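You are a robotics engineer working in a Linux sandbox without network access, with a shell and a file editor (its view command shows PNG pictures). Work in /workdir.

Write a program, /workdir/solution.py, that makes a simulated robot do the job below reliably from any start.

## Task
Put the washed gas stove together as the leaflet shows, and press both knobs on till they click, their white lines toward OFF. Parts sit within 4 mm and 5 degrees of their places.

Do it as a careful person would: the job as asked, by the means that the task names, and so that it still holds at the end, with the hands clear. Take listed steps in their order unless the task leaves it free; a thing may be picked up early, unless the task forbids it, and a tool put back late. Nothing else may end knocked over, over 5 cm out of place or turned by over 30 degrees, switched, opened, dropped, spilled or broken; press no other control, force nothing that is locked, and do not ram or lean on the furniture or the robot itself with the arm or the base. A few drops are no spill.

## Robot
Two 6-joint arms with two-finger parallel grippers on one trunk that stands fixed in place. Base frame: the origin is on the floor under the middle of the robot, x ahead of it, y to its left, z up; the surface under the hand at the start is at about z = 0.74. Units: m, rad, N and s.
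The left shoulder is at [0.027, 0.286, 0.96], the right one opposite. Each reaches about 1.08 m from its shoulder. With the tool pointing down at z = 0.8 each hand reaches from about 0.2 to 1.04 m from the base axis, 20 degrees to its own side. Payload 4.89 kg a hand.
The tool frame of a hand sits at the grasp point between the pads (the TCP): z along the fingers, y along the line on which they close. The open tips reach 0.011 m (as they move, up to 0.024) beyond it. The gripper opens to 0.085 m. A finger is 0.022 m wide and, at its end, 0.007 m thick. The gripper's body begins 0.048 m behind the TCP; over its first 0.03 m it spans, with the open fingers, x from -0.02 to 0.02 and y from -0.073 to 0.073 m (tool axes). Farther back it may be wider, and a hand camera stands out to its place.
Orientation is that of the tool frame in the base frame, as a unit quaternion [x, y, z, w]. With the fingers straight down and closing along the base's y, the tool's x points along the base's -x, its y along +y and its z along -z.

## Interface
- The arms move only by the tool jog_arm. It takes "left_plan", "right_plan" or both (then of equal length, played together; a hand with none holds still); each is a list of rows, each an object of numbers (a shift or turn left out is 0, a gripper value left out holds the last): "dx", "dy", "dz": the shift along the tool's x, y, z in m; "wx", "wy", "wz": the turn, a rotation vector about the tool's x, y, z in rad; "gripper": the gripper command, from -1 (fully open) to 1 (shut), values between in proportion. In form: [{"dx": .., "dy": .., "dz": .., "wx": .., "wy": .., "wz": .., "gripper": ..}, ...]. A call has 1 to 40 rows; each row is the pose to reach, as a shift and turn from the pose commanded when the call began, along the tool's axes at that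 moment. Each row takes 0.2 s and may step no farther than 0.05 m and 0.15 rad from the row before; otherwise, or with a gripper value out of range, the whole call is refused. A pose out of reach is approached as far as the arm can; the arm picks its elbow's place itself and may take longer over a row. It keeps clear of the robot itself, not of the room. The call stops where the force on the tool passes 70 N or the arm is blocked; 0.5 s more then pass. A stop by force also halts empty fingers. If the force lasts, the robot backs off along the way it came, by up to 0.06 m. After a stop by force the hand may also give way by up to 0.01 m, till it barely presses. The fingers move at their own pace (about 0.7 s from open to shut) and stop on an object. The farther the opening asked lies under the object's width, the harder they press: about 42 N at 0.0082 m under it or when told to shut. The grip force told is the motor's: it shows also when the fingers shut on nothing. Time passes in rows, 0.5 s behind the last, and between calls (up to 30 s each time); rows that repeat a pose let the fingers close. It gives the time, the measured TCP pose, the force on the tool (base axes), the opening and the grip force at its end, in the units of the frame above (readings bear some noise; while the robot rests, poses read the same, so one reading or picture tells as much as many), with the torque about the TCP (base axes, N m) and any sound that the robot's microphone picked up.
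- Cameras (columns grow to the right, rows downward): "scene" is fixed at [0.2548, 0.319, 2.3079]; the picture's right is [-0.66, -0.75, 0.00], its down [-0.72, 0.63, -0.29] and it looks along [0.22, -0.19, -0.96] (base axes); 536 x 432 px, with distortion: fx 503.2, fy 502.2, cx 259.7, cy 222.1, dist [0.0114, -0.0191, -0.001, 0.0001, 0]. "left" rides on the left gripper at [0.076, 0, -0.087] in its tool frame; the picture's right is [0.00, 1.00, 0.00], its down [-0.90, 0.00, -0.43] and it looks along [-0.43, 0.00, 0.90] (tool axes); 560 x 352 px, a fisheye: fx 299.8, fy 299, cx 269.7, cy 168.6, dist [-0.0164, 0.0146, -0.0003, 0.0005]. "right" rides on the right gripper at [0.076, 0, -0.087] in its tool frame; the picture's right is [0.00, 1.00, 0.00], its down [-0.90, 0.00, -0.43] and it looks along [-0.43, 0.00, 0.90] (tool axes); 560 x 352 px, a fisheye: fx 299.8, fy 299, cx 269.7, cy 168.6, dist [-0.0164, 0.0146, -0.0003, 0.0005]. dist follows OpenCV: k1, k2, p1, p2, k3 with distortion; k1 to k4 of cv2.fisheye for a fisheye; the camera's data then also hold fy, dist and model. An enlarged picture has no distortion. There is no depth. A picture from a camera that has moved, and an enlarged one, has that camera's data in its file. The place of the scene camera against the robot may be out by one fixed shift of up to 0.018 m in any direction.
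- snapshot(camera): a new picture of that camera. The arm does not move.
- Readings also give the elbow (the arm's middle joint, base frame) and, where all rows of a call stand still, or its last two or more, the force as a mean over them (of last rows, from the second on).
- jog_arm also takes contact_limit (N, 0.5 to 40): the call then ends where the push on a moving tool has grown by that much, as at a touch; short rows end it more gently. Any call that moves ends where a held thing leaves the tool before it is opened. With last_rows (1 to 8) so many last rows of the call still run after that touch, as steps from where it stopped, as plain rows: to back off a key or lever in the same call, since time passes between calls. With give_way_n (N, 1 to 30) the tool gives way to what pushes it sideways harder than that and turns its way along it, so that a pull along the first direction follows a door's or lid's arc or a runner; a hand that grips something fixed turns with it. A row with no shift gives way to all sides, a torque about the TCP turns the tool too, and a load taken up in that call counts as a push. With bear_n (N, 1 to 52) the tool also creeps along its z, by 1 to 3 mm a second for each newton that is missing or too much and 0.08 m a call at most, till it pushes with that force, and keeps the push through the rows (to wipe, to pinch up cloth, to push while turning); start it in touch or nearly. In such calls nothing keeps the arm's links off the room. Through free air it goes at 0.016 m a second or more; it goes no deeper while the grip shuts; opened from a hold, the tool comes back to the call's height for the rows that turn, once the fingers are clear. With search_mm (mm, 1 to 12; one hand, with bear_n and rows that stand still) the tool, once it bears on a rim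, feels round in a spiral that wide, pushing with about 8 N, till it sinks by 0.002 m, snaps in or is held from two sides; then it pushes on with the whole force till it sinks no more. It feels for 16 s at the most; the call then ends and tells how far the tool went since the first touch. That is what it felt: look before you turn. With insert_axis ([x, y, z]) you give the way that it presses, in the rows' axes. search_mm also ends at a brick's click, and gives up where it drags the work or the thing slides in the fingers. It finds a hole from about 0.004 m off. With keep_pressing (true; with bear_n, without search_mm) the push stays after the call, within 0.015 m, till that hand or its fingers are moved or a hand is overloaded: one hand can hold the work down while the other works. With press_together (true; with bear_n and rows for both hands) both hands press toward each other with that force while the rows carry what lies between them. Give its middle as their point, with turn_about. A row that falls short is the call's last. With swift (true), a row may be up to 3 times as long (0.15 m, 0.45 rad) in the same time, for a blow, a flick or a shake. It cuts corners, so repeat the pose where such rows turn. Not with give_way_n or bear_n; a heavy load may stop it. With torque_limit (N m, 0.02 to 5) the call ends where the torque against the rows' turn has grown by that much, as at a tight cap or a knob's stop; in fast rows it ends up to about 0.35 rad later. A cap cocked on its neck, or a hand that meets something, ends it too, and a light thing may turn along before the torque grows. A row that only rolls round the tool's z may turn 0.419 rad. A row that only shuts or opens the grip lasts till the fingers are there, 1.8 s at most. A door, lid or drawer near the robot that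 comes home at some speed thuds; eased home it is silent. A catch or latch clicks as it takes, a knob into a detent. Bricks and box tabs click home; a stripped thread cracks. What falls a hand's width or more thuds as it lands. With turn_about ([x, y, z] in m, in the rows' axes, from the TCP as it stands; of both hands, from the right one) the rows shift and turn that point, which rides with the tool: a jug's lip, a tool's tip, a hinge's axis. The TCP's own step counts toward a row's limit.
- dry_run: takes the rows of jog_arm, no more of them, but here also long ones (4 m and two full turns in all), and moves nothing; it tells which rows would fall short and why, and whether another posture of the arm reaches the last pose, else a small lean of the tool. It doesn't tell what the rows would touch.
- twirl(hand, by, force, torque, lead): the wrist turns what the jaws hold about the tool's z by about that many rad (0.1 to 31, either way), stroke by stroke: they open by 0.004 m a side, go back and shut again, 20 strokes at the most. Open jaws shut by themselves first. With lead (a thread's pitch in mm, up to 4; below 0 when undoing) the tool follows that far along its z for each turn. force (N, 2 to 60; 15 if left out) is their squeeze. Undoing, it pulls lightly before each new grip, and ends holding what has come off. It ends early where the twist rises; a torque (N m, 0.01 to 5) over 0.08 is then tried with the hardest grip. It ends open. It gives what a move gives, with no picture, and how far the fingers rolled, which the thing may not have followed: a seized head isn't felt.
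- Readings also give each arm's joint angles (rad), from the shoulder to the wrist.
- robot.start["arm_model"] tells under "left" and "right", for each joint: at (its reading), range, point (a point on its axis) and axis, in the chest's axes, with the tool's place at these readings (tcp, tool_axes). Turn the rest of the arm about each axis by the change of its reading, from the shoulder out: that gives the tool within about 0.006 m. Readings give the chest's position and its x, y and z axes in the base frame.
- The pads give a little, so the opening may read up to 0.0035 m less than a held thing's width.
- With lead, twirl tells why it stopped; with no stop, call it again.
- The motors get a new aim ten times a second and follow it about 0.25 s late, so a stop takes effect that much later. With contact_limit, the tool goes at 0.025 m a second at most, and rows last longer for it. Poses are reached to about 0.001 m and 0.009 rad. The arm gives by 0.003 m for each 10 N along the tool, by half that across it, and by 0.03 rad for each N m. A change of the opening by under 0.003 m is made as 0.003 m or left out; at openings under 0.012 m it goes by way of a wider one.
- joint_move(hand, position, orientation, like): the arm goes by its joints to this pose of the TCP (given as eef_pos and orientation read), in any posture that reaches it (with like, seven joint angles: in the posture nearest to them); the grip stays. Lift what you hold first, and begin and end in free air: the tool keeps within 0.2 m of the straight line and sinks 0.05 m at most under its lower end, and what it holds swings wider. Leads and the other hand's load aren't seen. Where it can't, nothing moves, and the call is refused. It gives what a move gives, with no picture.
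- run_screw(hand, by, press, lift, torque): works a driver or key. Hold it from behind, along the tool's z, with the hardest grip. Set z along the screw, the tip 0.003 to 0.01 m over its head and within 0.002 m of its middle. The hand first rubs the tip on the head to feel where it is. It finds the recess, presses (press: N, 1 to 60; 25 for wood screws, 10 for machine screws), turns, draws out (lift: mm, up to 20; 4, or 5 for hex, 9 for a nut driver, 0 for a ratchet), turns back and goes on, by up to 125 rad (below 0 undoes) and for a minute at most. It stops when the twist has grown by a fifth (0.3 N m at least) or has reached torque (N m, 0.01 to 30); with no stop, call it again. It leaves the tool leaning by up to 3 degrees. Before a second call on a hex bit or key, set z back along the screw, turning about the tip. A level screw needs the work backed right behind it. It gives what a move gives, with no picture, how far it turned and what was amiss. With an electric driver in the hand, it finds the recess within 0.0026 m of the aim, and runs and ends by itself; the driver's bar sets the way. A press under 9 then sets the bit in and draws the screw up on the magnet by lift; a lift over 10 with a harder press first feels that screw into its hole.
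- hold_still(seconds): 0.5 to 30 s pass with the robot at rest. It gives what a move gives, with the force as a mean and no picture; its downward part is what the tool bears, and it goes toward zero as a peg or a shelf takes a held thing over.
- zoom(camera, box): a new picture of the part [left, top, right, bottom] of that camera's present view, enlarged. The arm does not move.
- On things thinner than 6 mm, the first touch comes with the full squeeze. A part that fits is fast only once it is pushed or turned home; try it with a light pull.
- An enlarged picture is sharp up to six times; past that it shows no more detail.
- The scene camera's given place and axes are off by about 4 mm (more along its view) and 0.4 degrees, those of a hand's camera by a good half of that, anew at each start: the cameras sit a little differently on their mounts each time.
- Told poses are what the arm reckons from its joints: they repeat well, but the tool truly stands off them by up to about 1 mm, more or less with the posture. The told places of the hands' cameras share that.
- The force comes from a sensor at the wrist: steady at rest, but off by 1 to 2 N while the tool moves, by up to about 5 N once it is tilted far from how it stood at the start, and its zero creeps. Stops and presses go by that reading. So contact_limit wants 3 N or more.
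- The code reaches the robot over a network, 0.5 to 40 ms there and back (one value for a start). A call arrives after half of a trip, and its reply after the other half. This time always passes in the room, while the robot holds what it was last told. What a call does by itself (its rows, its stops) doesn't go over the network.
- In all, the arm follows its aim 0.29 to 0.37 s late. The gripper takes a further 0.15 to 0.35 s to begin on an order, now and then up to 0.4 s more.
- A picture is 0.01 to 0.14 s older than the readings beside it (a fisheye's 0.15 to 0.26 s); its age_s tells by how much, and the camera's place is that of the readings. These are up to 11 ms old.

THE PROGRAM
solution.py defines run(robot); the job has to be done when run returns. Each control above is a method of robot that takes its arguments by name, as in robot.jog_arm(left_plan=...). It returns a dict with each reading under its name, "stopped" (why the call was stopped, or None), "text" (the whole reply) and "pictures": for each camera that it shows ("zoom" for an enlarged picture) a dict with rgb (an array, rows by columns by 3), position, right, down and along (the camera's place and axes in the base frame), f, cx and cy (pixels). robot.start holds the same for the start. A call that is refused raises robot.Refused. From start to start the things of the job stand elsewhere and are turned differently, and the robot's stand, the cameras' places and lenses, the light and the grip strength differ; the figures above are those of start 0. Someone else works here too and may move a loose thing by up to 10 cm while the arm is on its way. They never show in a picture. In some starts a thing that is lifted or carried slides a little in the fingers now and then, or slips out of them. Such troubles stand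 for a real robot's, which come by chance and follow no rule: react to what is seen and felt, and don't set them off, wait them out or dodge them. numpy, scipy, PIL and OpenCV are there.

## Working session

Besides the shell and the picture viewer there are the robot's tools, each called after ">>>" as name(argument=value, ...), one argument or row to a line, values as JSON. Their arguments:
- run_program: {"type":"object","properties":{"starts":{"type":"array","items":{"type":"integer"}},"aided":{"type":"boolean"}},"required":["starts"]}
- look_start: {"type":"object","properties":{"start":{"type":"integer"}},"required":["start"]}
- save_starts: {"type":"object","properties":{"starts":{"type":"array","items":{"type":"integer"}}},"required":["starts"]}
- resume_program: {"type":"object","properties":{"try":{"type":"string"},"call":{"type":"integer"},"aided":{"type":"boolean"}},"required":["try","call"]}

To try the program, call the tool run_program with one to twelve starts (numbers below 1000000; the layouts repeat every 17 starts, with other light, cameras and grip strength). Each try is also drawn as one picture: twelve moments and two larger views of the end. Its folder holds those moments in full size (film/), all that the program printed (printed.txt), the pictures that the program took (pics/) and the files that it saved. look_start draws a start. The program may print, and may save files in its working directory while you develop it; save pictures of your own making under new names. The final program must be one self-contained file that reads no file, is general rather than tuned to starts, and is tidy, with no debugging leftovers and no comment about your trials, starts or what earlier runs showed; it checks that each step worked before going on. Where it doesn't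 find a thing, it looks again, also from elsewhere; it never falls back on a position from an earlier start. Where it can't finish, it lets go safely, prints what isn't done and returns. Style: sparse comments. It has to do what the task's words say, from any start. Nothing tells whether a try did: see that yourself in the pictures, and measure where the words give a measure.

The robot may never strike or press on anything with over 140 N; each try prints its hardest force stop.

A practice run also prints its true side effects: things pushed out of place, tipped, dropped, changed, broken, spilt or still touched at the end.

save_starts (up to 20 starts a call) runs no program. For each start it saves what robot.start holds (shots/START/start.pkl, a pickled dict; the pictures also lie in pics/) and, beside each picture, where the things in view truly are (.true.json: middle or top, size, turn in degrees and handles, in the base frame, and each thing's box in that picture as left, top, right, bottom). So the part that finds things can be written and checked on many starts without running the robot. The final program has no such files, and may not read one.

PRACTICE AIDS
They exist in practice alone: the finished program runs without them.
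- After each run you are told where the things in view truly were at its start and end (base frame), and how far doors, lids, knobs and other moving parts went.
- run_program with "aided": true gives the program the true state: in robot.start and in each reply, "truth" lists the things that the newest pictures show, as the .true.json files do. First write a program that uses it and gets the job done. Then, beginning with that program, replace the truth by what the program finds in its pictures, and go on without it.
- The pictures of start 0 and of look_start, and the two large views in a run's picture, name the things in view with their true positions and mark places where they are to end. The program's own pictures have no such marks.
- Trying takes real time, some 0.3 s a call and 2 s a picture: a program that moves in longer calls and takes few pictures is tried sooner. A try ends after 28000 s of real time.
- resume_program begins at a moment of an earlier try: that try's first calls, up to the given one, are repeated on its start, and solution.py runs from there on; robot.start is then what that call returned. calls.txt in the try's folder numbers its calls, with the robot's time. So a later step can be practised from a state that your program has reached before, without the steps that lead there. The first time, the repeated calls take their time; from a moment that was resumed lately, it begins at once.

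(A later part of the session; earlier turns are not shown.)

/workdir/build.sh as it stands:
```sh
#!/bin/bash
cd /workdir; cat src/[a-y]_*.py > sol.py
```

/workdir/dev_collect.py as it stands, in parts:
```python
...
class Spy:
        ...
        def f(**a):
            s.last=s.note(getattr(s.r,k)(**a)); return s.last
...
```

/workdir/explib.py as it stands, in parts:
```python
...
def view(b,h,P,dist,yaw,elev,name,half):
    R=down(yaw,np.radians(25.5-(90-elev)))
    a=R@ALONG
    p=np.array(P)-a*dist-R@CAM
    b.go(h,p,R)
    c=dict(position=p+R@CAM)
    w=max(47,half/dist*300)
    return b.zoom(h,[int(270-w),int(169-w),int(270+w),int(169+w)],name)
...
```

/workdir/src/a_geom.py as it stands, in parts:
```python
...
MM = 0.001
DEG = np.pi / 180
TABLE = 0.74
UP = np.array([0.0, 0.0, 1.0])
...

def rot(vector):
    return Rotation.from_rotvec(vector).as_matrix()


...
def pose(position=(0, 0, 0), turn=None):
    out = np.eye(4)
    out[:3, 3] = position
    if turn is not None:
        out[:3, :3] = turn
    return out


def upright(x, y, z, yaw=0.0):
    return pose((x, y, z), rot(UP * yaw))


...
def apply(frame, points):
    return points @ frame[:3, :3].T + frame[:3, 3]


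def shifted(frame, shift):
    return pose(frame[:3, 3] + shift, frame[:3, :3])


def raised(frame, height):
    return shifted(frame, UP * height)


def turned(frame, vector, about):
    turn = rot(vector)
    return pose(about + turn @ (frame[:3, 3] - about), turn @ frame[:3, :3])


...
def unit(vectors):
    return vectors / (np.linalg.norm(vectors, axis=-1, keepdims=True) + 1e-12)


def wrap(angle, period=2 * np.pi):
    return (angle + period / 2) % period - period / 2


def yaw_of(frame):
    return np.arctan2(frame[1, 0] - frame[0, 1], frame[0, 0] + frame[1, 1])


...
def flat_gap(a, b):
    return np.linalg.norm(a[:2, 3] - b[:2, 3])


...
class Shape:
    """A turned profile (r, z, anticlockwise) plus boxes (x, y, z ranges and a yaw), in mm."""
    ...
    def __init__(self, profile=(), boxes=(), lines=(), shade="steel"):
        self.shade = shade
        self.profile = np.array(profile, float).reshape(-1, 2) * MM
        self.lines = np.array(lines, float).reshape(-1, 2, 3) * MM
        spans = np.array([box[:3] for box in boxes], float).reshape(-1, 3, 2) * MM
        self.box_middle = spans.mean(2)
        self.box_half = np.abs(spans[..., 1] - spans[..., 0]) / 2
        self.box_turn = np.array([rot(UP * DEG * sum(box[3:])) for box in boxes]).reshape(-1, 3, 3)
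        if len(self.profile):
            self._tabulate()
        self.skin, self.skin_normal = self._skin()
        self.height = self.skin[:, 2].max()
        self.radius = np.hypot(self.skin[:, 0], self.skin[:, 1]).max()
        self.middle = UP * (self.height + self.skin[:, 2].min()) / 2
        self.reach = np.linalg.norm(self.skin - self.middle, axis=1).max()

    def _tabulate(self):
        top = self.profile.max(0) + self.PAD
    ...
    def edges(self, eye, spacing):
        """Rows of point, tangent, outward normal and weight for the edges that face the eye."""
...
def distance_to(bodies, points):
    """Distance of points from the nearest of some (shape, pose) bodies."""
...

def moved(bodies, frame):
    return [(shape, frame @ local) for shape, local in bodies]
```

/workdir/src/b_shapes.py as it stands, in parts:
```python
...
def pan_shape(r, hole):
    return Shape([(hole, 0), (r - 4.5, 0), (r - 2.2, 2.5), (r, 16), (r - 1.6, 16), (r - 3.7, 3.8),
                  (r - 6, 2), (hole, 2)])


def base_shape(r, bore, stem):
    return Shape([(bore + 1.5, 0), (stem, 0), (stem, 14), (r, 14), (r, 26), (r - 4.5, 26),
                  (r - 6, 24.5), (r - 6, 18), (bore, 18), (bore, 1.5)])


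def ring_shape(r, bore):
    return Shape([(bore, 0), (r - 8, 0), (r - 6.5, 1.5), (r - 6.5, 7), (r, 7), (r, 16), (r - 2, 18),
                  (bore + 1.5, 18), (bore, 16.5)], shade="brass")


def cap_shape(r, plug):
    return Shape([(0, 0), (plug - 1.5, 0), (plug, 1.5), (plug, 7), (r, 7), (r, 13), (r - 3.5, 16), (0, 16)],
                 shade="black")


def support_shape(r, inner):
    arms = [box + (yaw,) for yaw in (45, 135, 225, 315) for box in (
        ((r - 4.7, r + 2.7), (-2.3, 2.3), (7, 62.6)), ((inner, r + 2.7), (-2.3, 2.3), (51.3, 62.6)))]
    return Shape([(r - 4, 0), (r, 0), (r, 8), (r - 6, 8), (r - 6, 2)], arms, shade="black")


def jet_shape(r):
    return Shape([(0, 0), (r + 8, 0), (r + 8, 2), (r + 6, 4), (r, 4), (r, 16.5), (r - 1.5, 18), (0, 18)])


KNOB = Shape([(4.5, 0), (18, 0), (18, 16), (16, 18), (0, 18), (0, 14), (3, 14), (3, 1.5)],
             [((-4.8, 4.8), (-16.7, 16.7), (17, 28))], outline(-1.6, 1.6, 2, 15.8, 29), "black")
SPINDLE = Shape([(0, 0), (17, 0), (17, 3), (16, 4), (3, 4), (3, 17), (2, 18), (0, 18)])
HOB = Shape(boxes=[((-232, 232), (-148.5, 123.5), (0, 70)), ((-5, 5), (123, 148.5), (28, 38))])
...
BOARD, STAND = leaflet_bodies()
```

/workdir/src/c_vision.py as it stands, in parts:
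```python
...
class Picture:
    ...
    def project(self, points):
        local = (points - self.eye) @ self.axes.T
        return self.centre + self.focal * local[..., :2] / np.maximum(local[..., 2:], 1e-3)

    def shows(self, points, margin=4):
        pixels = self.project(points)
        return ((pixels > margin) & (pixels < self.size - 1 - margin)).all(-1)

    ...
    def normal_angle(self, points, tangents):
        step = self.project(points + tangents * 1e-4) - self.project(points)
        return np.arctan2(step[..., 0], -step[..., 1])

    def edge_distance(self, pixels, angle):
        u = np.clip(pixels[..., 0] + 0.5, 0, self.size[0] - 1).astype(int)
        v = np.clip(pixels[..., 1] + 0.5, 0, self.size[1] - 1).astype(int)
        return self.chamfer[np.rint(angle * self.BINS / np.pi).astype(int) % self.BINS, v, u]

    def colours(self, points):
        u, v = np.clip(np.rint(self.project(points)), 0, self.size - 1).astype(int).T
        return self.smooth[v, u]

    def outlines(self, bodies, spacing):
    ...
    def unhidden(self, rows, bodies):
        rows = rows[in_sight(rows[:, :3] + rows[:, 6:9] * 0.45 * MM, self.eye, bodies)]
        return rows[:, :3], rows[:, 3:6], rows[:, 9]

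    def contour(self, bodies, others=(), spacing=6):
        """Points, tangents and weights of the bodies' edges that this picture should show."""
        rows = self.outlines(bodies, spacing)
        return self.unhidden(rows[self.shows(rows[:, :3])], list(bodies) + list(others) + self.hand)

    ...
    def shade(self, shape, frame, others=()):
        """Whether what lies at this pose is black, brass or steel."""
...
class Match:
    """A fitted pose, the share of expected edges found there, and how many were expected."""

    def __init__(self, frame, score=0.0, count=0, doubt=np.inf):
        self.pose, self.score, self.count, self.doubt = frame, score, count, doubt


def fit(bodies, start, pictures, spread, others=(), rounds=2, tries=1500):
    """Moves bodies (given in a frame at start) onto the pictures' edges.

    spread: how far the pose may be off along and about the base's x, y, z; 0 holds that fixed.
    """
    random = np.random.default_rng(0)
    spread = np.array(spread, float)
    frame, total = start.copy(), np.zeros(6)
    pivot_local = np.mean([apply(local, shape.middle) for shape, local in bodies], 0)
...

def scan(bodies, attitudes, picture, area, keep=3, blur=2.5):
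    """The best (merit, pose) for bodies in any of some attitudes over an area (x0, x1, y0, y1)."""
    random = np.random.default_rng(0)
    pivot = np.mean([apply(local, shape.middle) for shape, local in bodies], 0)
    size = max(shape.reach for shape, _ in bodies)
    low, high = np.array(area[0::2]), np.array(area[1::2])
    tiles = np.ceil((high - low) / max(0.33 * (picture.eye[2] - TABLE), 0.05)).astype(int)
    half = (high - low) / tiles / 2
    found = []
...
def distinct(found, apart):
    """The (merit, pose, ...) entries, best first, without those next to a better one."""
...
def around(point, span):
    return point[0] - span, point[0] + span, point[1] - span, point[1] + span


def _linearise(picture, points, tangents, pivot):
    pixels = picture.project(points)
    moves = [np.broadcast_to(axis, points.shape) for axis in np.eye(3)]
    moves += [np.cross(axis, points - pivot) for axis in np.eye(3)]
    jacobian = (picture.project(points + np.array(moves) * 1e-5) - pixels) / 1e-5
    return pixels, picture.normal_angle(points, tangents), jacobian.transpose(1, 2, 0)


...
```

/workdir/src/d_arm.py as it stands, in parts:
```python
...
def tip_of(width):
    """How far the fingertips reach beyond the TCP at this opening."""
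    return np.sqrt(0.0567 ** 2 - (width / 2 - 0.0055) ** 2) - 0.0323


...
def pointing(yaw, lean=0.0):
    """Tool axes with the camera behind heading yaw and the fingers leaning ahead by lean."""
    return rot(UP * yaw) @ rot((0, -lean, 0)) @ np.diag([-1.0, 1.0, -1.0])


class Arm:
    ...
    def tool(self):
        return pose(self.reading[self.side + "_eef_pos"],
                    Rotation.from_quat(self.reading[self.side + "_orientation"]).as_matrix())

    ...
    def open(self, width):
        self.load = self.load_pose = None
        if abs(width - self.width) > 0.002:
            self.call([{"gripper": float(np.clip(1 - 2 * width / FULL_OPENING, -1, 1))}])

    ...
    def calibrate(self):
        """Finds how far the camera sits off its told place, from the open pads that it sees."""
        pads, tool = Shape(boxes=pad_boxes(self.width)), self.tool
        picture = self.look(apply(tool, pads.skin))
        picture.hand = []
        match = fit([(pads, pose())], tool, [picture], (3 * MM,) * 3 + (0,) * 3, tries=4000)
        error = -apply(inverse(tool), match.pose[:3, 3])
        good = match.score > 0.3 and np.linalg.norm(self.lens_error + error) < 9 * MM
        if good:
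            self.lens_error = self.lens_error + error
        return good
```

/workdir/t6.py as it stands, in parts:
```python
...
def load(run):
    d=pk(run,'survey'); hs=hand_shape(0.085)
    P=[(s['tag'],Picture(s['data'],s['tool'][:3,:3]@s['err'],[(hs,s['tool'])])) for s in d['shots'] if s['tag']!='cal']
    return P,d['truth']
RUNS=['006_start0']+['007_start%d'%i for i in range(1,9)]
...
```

```bash
cd /workdir && python3 - <<'E'
s=open('src/c_vision.py').read()
old=s[s.index("def fit(bodies"):s.index("def scan(")]
new='''def fit(bodies, start, pictures, spread, others=(), axes=np.eye(3), rounds=2, tries=1500):
    """Moves bodies (given in a frame at start) onto the pictures' edges.

    spread: how far the pose may be off along (mm) and about (degrees) the axes; 0 holds that fixed.
    """
    random = np.random.default_rng(0)
    basis = np.kron(np.diag([MM, DEG]), axes) * spread
    frame, total = start.copy(), np.zeros(6)
    pivot_local = np.mean([apply(local, shape.middle) for shape, local in bodies], 0)
    for stage in range(rounds):
        pivot = apply(frame, pivot_local)
        views = [(picture, *picture.contour(moved(bodies, frame), others)) for picture in pictures]
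        views = [view for view in views if len(view[1]) > 3]
        if not views:
            return Match(frame)
        linear = [_linearise(picture, points, tangents, pivot, basis) for picture, points, tangents, _ in views]
        weights = np.concatenate([view[3] for view in views])
        amount = _search(views, linear, 0.3 ** stage, random, tries)
        for blur in (2.5, 1.8, 1.2, 0.9, 0.8, 0.8):
            step, slope, error = basis @ amount, [], []
            for picture, points, tangents, _ in views:
                turn = rot(step[3:])
                pixels, angle, jacobian = _linearise(picture, (points - pivot) @ turn.T + pivot + step[:3],
                                                     tangents @ turn.T, pivot + step[:3], basis)
                normal = np.c_[np.cos(angle), np.sin(angle)]
                away, index = picture.tree.query(picture.key(pixels, angle))
                off = ((picture.edge_at[index] - pixels) * normal).sum(1)
                error.append(np.where(away < 2.5 + blur, off, 99))
                slope.append(np.einsum("ni,nij->nj", normal, jacobian))
            slope, error = np.vstack(slope), np.concatenate(error)
            trust = weights * np.exp(-0.5 * (error / blur) ** 2)
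            stiffness = slope.T @ (slope * trust[:, None]) + 2 * np.eye(6)
            amount = amount + np.linalg.solve(stiffness, slope.T @ (trust * error) - 2 * (total + amount))
        step = basis @ amount
        frame = shifted(turned(frame, step[3:], pivot), step[:3])
        total += amount
    return Match(frame, weights @ np.exp(-0.5 * (error / 1.2) ** 2) / weights.sum(), weights.sum())


'''
s=s.replace(old,new)
old=s[s.index("def _linearise("):]
new='''def _linearise(picture, points, tangents, pivot, basis):
    pixels = picture.project(points)
    moves = [np.broadcast_to(axis, points.shape) for axis in np.eye(3)]
    moves += [np.cross(axis, points - pivot) for axis in np.eye(3)]
    jacobian = (picture.project(points + np.array(moves) * 1e-5) - pixels) / 1e-5
    return pixels, picture.normal_angle(points, tangents), jacobian.transpose(1, 2, 0) @ basis


def _search(views, linear, width, random, tries):
    """Annealed random search for the small motion that brings the most edges together."""
    count = sum(len(view[1]) for view in views)
    keep = slice(None, None, count // 200 + 1)
    sway = np.sqrt(np.mean(np.concatenate([(each[2] ** 2).sum((1, 2)) for each in linear])))
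    steps = np.zeros((1, 6))
    while True:
        noise = random.normal(size=(tries, 6)) * width
        steps = np.vstack([steps, steps[random.integers(len(steps), size=tries)] + noise])
        blur = max(1.2, 0.2 * sway * width)
        merit = -0.2 * (steps ** 2).sum(1)
        for (picture, _, _, weight), (pixels, angle, jacobian) in zip(views, linear):
            shift = (steps @ jacobian[keep].reshape(-1, 6).T).reshape(len(steps), -1, 2)
            away = picture.edge_distance(pixels[keep] + shift, angle[keep])
            merit = merit + (1 / (1 + (away / blur) ** 2)) @ weight[keep]
        steps = steps[np.argsort(-merit)[:tries // 40]]
        if sway * width < 2:
            return steps[0]
        width *= 0.45
'''
s=s.replace(old,new)
s=s.replace('''    def __init__(self, frame, score=0.0, count=0, doubt=np.inf):
        self.pose, self.score, self.count, self.doubt = frame, score, count, doubt''','''    def __init__(self, frame, score=0.0, count=0):
        self.pose, self.score, self.count = frame, score, count''')
open('src/c_vision.py','w').write(s)
s=open('src/d_arm.py').read()
s=s.replace("(3 * MM,) * 3 + (0,) * 3, tries=4000)","(3, 3, 4, 0, 0, 0), tool[:3, :3], tries=4000)").replace("< 9 * MM","< 12 * MM")
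open('src/d_arm.py','w').write(s)
s=open('src/a_geom.py').read()
s=s.replace('''def rot(vector):
    return Rotation.from_rotvec(vector).as_matrix()
''','''def rot(vector):
    return cv2.Rodrigues(np.array(vector, float))[0]
''')
s=s.replace('''        self.reach = np.linalg.norm(self.skin - self.middle, axis=1).max()
''','''        self.reach = np.linalg.norm(self.skin - self.middle, axis=1).max()
        self.core = Shape(profile, shade=shade) if len(profile) and len(boxes) else self
''')
s=s.replace('''def moved(bodies, frame):
    return [(shape, frame @ local) for shape, local in bodies]
''','''def moved(bodies, frame):
    return [(shape, frame @ local) for shape, local in bodies]


def skin_of(bodies):
    return np.vstack([apply(frame, shape.skin) for shape, frame in bodies])


def clearance(bodies, obstacles, enough=0.03):
    """The least room between two sets of bodies, up to enough."""
    room, skin = enough, skin_of(bodies)
    low, high = skin.min(0) - enough, skin.max(0) + enough
    for shape, frame in obstacles:
        middle = apply(frame, shape.middle)
        if np.linalg.norm(middle - np.clip(middle, low, high)) < shape.reach:
            room = min(room, distance_to([(shape, frame)], skin).min())
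            points = apply(frame, shape.skin)
            points = points[((points > low) & (points < high)).all(1)]
            if len(points):
                room = min(room, distance_to(bodies, points).min())
    return room
''')
open('src/a_geom.py','w').write(s)
E
cat > src/e_parts.py <<'E'


# ---------------------------------------------------------------- parts

class Grip:
    """A tool pose in a part's frame: pads on the point at (mm), tips up to depth past it and above floor."""

    def __init__(self, at, width, opening, depth, floor, yaw=0, lean=0, bank=0, cost=0.0):
        turn = rot(UP * yaw * DEG) @ rot((bank * DEG, 0, 0)) @ pointing(0, lean * DEG)
        depth = min(depth, (at[2] - floor - 11 * abs(np.sin(lean * DEG))) / np.cos(lean * DEG))
        self.width, self.opening = width * MM, opening * MM
        self.frame = pose(np.array(at) * MM - turn[:, 2] * (tip_of(self.width) - depth * MM), turn)
        self.cost = cost + abs(lean) / 10


class Part:
    """A loose part. seats are poses on the stove; it goes depth (mm) into its seat, at least firm."""

    def __init__(self, name, shape, grips, seats, turns, depth, firm):
        self.name, self.shape, self.grips, self.seats = name, shape, grips, seats
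        self.spins = np.array([upright(0, 0, 0, k * 2 * np.pi / turns) for k in range(turns)])
        self.round = shape.core is shape
        self.depth, self.slack = depth * MM, (depth - firm) * MM
        self.pose = self.home = self.seat = None

    @property
    def body(self):
        return self.shape, self.pose

    @property
    def middle(self):
        return apply(self.pose, self.shape.middle)


LEANS = (0, 8, 16, 24)
EITHER_LEAN = (0, 8, 16, 24, -8, -16)
HOB_TOP = 70
JETS = [(jet_shape(11), pose(np.array([-117.5, 18, 68]) * MM)), (jet_shape(8), pose(np.array([117.5, 18, 68]) * MM))]
SPINDLES = [(SPINDLE, pose(np.array([x, -111, 68]) * MM)) for x in (-53, 53)]


def level_with(body, height):
    return raised(body[1], height * MM - body[1][2, 3])


def burner_parts(size, jet, pan, hole, r, bore, stem, throat, cap, support, inner):
    def across(radius, z, depth, floor):
        return [Grip((0, 0, z), 2 * radius, 2 * radius + 14, depth, floor, lean=lean) for lean in LEANS]

    by_wall = [Grip((0, side * (pan - 2), 10), 3, 16, 5.5, 3.5, lean=lean, bank=-11 * side)
               for side in (1, -1) for lean in LEANS[:2]]
    bar = (inner + 12) / np.sqrt(2)
    by_bar = [Grip((bar, bar, 57), 4.7, 20, 8, 46, yaw, lean, cost=cost)
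              for yaw, cost in ((45, 0), (225, 0.8)) for lean in EITHER_LEAN]
    kinds = [("drip pan", pan_shape(pan, hole), by_wall, HOB_TOP, 24, 16, 13),
             ("burner base", base_shape(r, bore, stem), across(r, 20, 9, 8), 72, 24, 14, 6),
             ("flame ring", ring_shape(r, throat), across(r, 11.5, 4, 5), 91, 24, 7, 3),
             ("burner cap", cap_shape(cap, throat - 0.5), across(cap, 10, 4.3, 3.5), 102, 24, 7, 2.5),
             ("pan support", support_shape(support, inner), by_bar, HOB_TOP, 4, 16, 13)]
    return [Part(f"{size} {name}", shape, grips, [level_with(jet, z)], turns, depth, firm)
            for name, shape, grips, z, turns, depth, firm in kinds]


def knob_part(name):
    grips = [Grip((0, 0, 23.5), 9.6, 24, 5, 18.5, yaw, lean) for yaw in (90, 270) for lean in EITHER_LEAN]
    grips += [Grip((0, 0, 10), 36, 50, 6, 3, yaw, lean, cost=1.5) for yaw in range(0, 360, 30) for lean in LEANS]
    return Part(name, KNOB, grips, [level_with(spindle, 72) for spindle in SPINDLES], 1, 14, 3)


def all_parts():
    """The parts in the leaflet's order."""
    large = burner_parts("large", JETS[0], 68, 20, 30, 11.5, 20, 15, 26, 75.5, 34.4)
    small = burner_parts("small", JETS[1], 56, 17, 23, 8.5, 17, 8, 19, 63.5, 27.4)
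    return [part for pair in zip(large, small) for part in pair] + [knob_part("first knob"), knob_part("second knob")]
E
cat > src/f_scene.py <<'E'


# ---------------------------------------------------------------- scene

WORK_AREA = (0.33, 1.2, -0.9, 0.9)
HERE = [pose()]


def white_line(picture, frame):
    """How much brighter a knob's bar is where the line should be than at its other end."""
    line = np.array([(0, y, 29) for y in (5, 7, 9, 11, 13)]) * MM
    marked, plain = (picture.colours(apply(frame, line * (1, sign, 1))).mean() for sign in (1, -1))
    return (marked - plain) / (marked + plain + 10)


def best_views(pictures, shape, frame, others, count=3):
    """The pictures that show the most of a body, and at least half of it."""
    middle, ranked = apply(frame, shape.middle), []
    for picture in pictures:
        if picture.shows(middle):
            whole = picture.unhidden(picture.outlines([(shape, frame)], 8), [(shape, frame)])[2].sum()
            share = picture.contour([(shape, frame)], others, 8)[2].sum() / max(whole, 1)
            if share > 0.5:
                steepness = unit(picture.eye - middle)[2]
                ranked.append((share ** 3 * steepness ** 2 / np.linalg.norm(picture.eye - middle), picture))
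    return [picture for _, picture in sorted(ranked, key=lambda entry: -entry[0])[:count]]


class Scene:
    """Where the stove, the leaflet, the wall and the parts were last seen."""

    def __init__(self):
        self.parts = all_parts()
        self.stove = self.leaflet = None
        self.wall = -0.72

    def stove_bodies(self):
        return [(HOB, pose())] + JETS + SPINDLES

    def fixtures(self):
        bodies = [] if self.stove is None else moved(self.stove_bodies(), self.stove)
        return bodies + ([] if self.leaflet is None else moved([BOARD, STAND], self.leaflet))

    def bodies(self, without=None):
        return self.fixtures() + [part.body for part in self.parts if part.pose is not None and part is not without]

    def find_leaflet(self, picture):
        headings = [upright(0, 0, TABLE, yaw * DEG) for yaw in range(-126, -53, 4)]
        matches = [fit([BOARD], frame, [picture], (15, 15, 0, 0, 0, 3), self.bodies())
                   for _, frame in scan([BOARD], headings, picture, (0.8, 1.3, -0.45, 0.45), blur=3.5)]
        matches = [match for match in matches if match.score > 0.5 and match.count > 60]
        if matches:
            self.leaflet = max(matches, key=lambda match: match.score).pose
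        return bool(matches)

    def find_stove(self, pictures):
        """Fixes the stove from pairs of what stands highest on its burners and spindles."""
        seated = [(part.shape, part.seat) for part in self.parts if part.seat is not None]
        marks = []
        for place in JETS + SPINDLES:
            shape, local = ([place] + [body for body in seated if flat_gap(body[1], place[1]) < 0.01])[-1]
            level = [upright(0, 0, TABLE + local[2, 3])]
            spots = [entry for picture in pictures
                     for entry in scan([(shape.core, pose())], level, picture, (0.35, 1.1, -0.45, 0.45))]
            marks.append((local[:2, 3], [frame[:2, 3] for _, frame in distinct(spots, 0.01)[:8]]))
        guesses = []
        for (a, spots_a), (b, spots_b) in itertools.combinations(marks, 2):
            for p, q in itertools.product(spots_a, spots_b):
                if abs(np.linalg.norm(q - p) - np.linalg.norm(b - a)) < 6 * MM:
                    frame = upright(0, 0, TABLE, np.angle(complex(*(q - p)) / complex(*(b - a))))
                    frame[:2, 3] = (p + q) / 2 - frame[:2, :2] @ (a + b) / 2
                    misses = [np.linalg.norm(np.array(spots) - frame[:2, :2] @ mark - frame[:2, 3], axis=1).min()
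                              for mark, spots in marks if spots]
                    guesses.append((sum(1 / (1 + (miss / 0.006) ** 2) for miss in misses), frame))
        for agreement, frame in distinct(guesses, 0.01)[:3]:
            if agreement > 2.4 and self.confirm_stove(pictures, frame):
                return True
        return False

    def confirm_stove(self, pictures, frame):
        bodies = self.stove_bodies() + [(part.shape, part.seat) for part in self.parts if part.seat is not None]
        marks = apply(frame, np.array([local[:3, 3] for _, local in JETS + SPINDLES]))
        views = sorted((picture for picture in pictures if picture.shows(marks).any()),
                       key=lambda picture: np.linalg.norm(picture.eye[:2] - frame[:2, 3] + (0.1, 0)))[:4]
        match = fit(bodies[1:], frame, views, (3, 3, 0, 0, 0, 1), moved(bodies[:1], frame))
        if match.score > 0.35:
            self.stove = match.pose
            for part in self.parts:
                if part.seat is not None:
                    part.pose = self.stove @ part.seat
        return match.score > 0.35

    def examine(self, part, frame, pictures, spread=3):
        """Fits a part that lies level near this pose, picture by picture."""
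        others, matches = self.bodies(part), []
        for picture in best_views(pictures, part.shape, frame, others):
            start = frame
            if not part.round:
                spins = [turned(frame, UP * yaw * DEG, frame[:3, 3]) for yaw in range(0, 180, 6)]
                middle = apply(frame, part.shape.middle)
                for _, start in scan([(part.shape, pose())], spins, picture, around(middle, spread * MM), 1):
                    pass
            match = fit([(part.shape, pose())], start, [picture], (spread, spread, 0, 0, 0, 0 if part.round else 4),
                        others, tries=500)
            if part.shape is KNOB and white_line(picture, match.pose) < 0:
                match = fit([(KNOB, pose())], match.pose @ upright(0, 0, 0, np.pi), [picture], (1, 1, 0, 0, 0, 2),
                            others, tries=200)
            if part.shape is KNOB and white_line(picture, match.pose) < 0.1:
                match.score *= 0.6
            if picture.shade(part.shape, match.pose, others) != part.shape.shade:
                match.score *= 0.5
            matches.append(match)
        if not matches:
            return Match(frame)
        best = max(matches, key=lambda match: match.score)
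        return Match(best.pose, (best.score + np.mean([match.score for match in matches])) / 2, best.count)

    def sightings(self, part, pictures, area):
        """(score, pose, part) for places where the part may stand upright on the table."""
        core, others = part.shape.core, self.bodies(part)
        spots = [(merit, frame) for picture in pictures
                 for merit, frame in scan([(core, pose())], [upright(0, 0, TABLE)], picture, area, 4)
                 if merit > 0.5 and picture.shade(core, frame) == core.shade
                 and clearance([(core, frame)], others) > -4 * MM]
        matches = [self.examine(part, frame, pictures) for _, frame in distinct(spots, 0.01)[:5]]
        return [(match.score, match.pose, part) for match in matches]

    def find_parts(self, pictures, area=WORK_AREA):
        missing = [part for part in self.parts if part.pose is None]
        found = [entry for part in missing for entry in self.sightings(part, pictures, area)]
        for score, frame, part in sorted(found, key=lambda entry: -entry[0] - 0.3 * (entry[2].shape is KNOB)):
            if score > 0.5 and part.pose is None and clearance([(part.shape, frame)], self.bodies()) > -4 * MM:
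                part.pose = frame
E
./build.sh; cat > t7.py <<'E'
from t6 import *
for run in RUNS[int(sys.argv[1]):int(sys.argv[2])]:
    P,T=load(run); t0=time.time()
    sc=Scene(); pics=[p for t,p in P if t!='leaflet']
    ok=sc.find_stove(pics); S=[t for t in T if 'gas' in t['name']][0]
    print(run,'stove',ok,ok and np.round((sc.stove[:2,3]-S['centre'][:2])*1000,1),ok and round(wrap(yaw_of(sc.stove)-S['yaw']*DEG)/DEG,1),round(time.time()-t0,1),'leaf',sc.find_leaflet([p for t,p in P if t=='leaflet'][0]),round(time.time()-t0,1))
    log={}; orig=sc.sightings
    def si(part,*a):
        r=orig(part,*a); log[part.name]=r; return r
    sc.sightings=si
    sc.find_parts(pics)
    for p in sc.parts:
        tr=[t for t in T if t['name']==p.name or ('knob' in p.name and 'knob' in t['name'])]
        if p.pose is None: e='MISSING'
        else:
            t=min(tr,key=lambda t:np.linalg.norm(p.pose[:2,3]-t['centre'][:2])); e=str(np.round((p.pose[:2,3]-t['centre'][:2])*1000,1))
            if not p.round: e+=' yaw %.1f'%(wrap(yaw_of(p.pose)-t['yaw']*DEG,2*np.pi/len(p.spins))/DEG)
        print('  ',p.name,e,' '.join('%.2f%s'%(s,'*' if min(np.linalg.norm(f[:2,3]-t['centre'][:2]) for t in tr)<.008 else '') for s,f,_ in log[p.name]))
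    print('  time',round(time.time()-t0,1))
E
export OMP_NUM_THREADS=1; python3 t7.py 0 4 > o1.txt 2>&1 & OMP_NUM_THREADS=1 python3 t7.py 4 9 > o2.txt 2>&1; wait; cat o1.txt o2.txt
```

```text
006_start0 stove True [0.  0.2] -0.4 4.7 leaf True 6.8
   large drip pan [-0.6 -0.8] 0.68* 0.37 0.39 0.23
   small drip pan [-1.3 -0.9] 0.67* 0.33 0.33 0.24
   large burner base [-1.3 -1. ] 0.70* 0.42
   small burner base [-0.2 -0.3] 0.60* 0.48 0.32
   large flame ring [-1.3 -1.4] 0.73* 0.25
   small flame ring [-1.  -0.9] 0.69* 0.46 0.39 0.41 0.14
   large burner cap [-1.6 -0.9] 0.85* 0.27
   small burner cap [-0.6 -1.4] 0.80* 0.64 0.63 0.60 0.38
   large pan support [-0.9 -1.4] yaw 0.1 0.79*
   small pan support [ 0. -2.] yaw 0.0 0.76* 0.15
   first knob [-0.9 -0.9] yaw -1.0 0.80* 0.29 0.81* 0.18
   second knob [-0.9 -0.9] yaw -1.0 0.80* 0.29 0.81* 0.18
  time 44.1
007_start1 stove True [-1.8 -1.5] -0.3 4.6 leaf True 6.6
   large drip pan [-1.7 -0.5] 0.68* 0.38
   small drip pan [-0.7 -2.2] 0.65* 0.23 0.33 0.32
   large burner base [-1.   0.2] 0.70* 0.47
   small burner base [-0.8 -2.2] 0.72* 0.48 0.45 0.29
   large flame ring [0.2 1.2] 0.73* 0.36 0.51*
   small flame ring [-0.8 -2.7] 0.72* 0.40 0.33 0.40
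   large burner cap [ 0.1 -0.7] 0.82*
   small burner cap [-0.7 -1.7] 0.69* 0.60 0.60 0.04
   large pan support [-1.6 -1. ] yaw -0.5 0.79* 0.14
   small pan support [-1.3 -1.4] yaw -0.2 0.75* 0.15
   first knob [ 0.2 -0.4] yaw 0.6 0.78* 0.77* 0.42
   second knob [ 0.2 -0.4] yaw 0.6 0.78* 0.77* 0.42
  time 44.0
007_start2 stove True [0.5 1.7] 0.1 4.5 leaf True 6.5
   large drip pan [-1.2  2.9] 0.64* 0.36 0.32
   small drip pan [-1.2  0.1] 0.66* 0.36 0.35
   large burner base [-1.   3.2] 0.65* 0.46
   small burner base [ 0.4 -1.1] 0.55* 0.48 0.00 0.14 0.00
   large flame ring [-0.4  3.5] 0.76* 0.33 0.32
   small flame ring [0.2 3.1] 0.70* 0.42 0.38 0.39 0.59*
   large burner cap [-0.1  3.8] 0.68* 0.27
   small burner cap [-0.9 -0.6] 0.77* 0.65 0.57 0.56
   large pan support [-0.3  2.3] yaw 0.3 0.79*
   small pan support [-0.   2.5] yaw -0.2 0.76* 0.71*
   first knob [-0.1  3.2] yaw 1.9 0.76* 0.78* 0.39
   second knob [-0.1  3.2] yaw 1.9 0.76* 0.78* 0.39
  time 41.0
007_start3 stove True [ 2.2 -0.6] -0.6 4.6 leaf True 6.6
   large drip pan [-0.3 -1.1] 0.68* 0.40
   small drip pan [-0.4 -1.4] 0.65* 0.37 0.35
   large burner base [ 0.2 -1.4] 0.73* 0.40
   small burner base [-0.3 -1.1] 0.70* 0.47 0.34
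   large flame ring [-0.5 -1. ] 0.77* 0.36
   small flame ring [ 1.2 -1.4] 0.69* 0.47 0.39
   large burner cap [-0.3 -0.9] 0.69* 0.41 0.35
   small burner cap [ 1.1 -1.3] 0.65* 0.40 0.55 0.56
   large pan support [ 0.1 -0.9] yaw -0.4 0.78*
   small pan support [ 2.3 -1.8] yaw -0.2 0.77*
   first knob [ 1.7 -1.4] yaw 1.4 0.82* 0.24 0.74* 0.46
   second knob [ 1.7 -1.4] yaw 1.4 0.82* 0.24 0.74* 0.46
  time 40.1
007_start4 stove True [-0.9 -2.4] 0.0 4.7 leaf True 6.8
   large drip pan [-1.6 -3.2] 0.65* 0.40
   small drip pan [-1.7  0.7] 0.65* 0.43 0.43 0.33
   large burner base [-1.  -2.4] 0.67*
   small burner base MISSING 0.49 0.48* 0.29
   large flame ring [-1.1 -2.8] 0.71*
   small flame ring [-2.2  0.1] 0.70* 0.40 0.38
   large burner cap [-1.4 -3.2] 0.85*
   small burner cap [-1.  -4.7] 0.67* 0.66 0.54 0.38
   large pan support [-0.7 -3.3] yaw -0.2 0.79*
   small pan support [-0.5 -5. ] yaw -0.5 0.76*
   first knob [-1.9  0.5] yaw -0.3 0.79* 0.25 0.73*
   second knob [-1.9  0.5] yaw -0.3 0.79* 0.25 0.73*
  time 39.9
007_start5 stove True [-1.1  2.2] 0.2 4.6 leaf True 6.6
   large drip pan [-1.3  0.6] 0.65* 0.32 0.32
   small drip pan [-0.6  0.8] 0.64* 0.37 0.31
   large burner base [-1.2  1.3] 0.79* 0.38
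   small burner base [-0.3  1.4] 0.71* 0.48 0.41
   large flame ring [-1.   1.2] 0.73* 0.36
   small flame ring [-0.5  0.8] 0.76* 0.48 0.43 0.46 0.23
   large burner cap [-1.4  1.5] 0.80* 0.39
   small burner cap [-0.1  0.8] 0.78* 0.63 0.55 0.05 0.05
   large pan support [-0.8  0.4] yaw -0.2 0.80*
   small pan support [0.1 2. ] yaw 0.3 0.76* 0.13
   first knob [-0.8  1.5] yaw -7.5 0.75* 0.82* 0.39 0.02
   second knob [-0.8  1.5] yaw -7.5 0.75* 0.82* 0.39 0.02
  time 43.3
007_start6 stove True [-0.5  0.2] -0.2 4.5 leaf True 6.5
   large drip pan [-0.4  0.9] 0.62* 0.35 0.26 0.30
   small drip pan [-3. -1.] 0.57* 0.37 0.33 0.33
   large burner base [-1.1  0.8] 0.75* 0.38
   small burner base [-1.2  0.9] 0.59* 0.46
   large flame ring [-0.5  0.2] 0.73* 0.73*
   small flame ring [-0.4  1. ] 0.75* 0.42 0.44 0.44
   large burner cap [-0.1  0.1] 0.85*
   small burner cap [-0.9  0.9] 0.86* 0.61 0.59 0.54
   large pan support [-1.5 -0.8] yaw -0.5 0.79*
   small pan support [-0.6  0.9] yaw -0.2 0.78*
   first knob [-0.2  0.4] yaw -0.2 0.75* 0.82* 0.49
   second knob [-0.2  0.4] yaw -0.2 0.75* 0.82* 0.49
  time 39.9
007_start7 stove True [0.9 0.1] -0.3 4.5 leaf True 6.5
   large drip pan [ 0.3 -0.5] 0.66* 0.34
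   small drip pan [ 0.2 -0.7] 0.63* 0.37 0.35
   large burner base [ 0.6 -1.3] 0.67* 0.42
   small burner base [-0.   0.5] 0.63* 0.43 0.00 0.43
   large flame ring [ 1.1 -1.7] 0.70*
   small flame ring [-0.2 -1.7] 0.74* 0.48 0.45 0.40
   large burner cap [ 0.  -2.1] 0.79*
   small burner cap [1.  0.3] 0.70* 0.63 0.66 0.04
   large pan support [ 0.4 -0.8] yaw -0.2 0.77*
   small pan support [ 0.5 -2.6] yaw 0.2 0.77*
   first knob [-0.2  0.7] yaw -1.3 0.24 0.77* 0.83*
   second knob [-0.2  0.7] yaw -1.3 0.24 0.77* 0.83*
  time 39.8
007_start8 stove True [0.8 1.1] -0.4 4.6 leaf True 6.6
   large drip pan [0.  0.7] 0.72* 0.37 0.37 0.30
   small drip pan [0.9 0.8] 0.66* 0.39 0.28 0.23
   large burner base [0.  0.9] 0.70*
   small burner base [1.1 1. ] 0.55* 0.46
   large flame ring [0.5 0.5] 0.76* 0.31
   small flame ring [1.8 2.6] 0.70* 0.41 0.45
   large burner cap [1.1 1.1] 0.78*
   small burner cap [0.9 1.4] 0.79* 0.67 0.65 0.57 0.66
   large pan support [ 0.3 -0.1] yaw 0.1 0.82*
   small pan support [1.7 2.7] yaw -0.1 0.75* 0.29
   first knob [1.9 1.4] yaw -0.5 0.83* 0.28 0.86*
   second knob [1.9 1.4] yaw -0.5 0.83* 0.28 0.86*
  time 41.3
```

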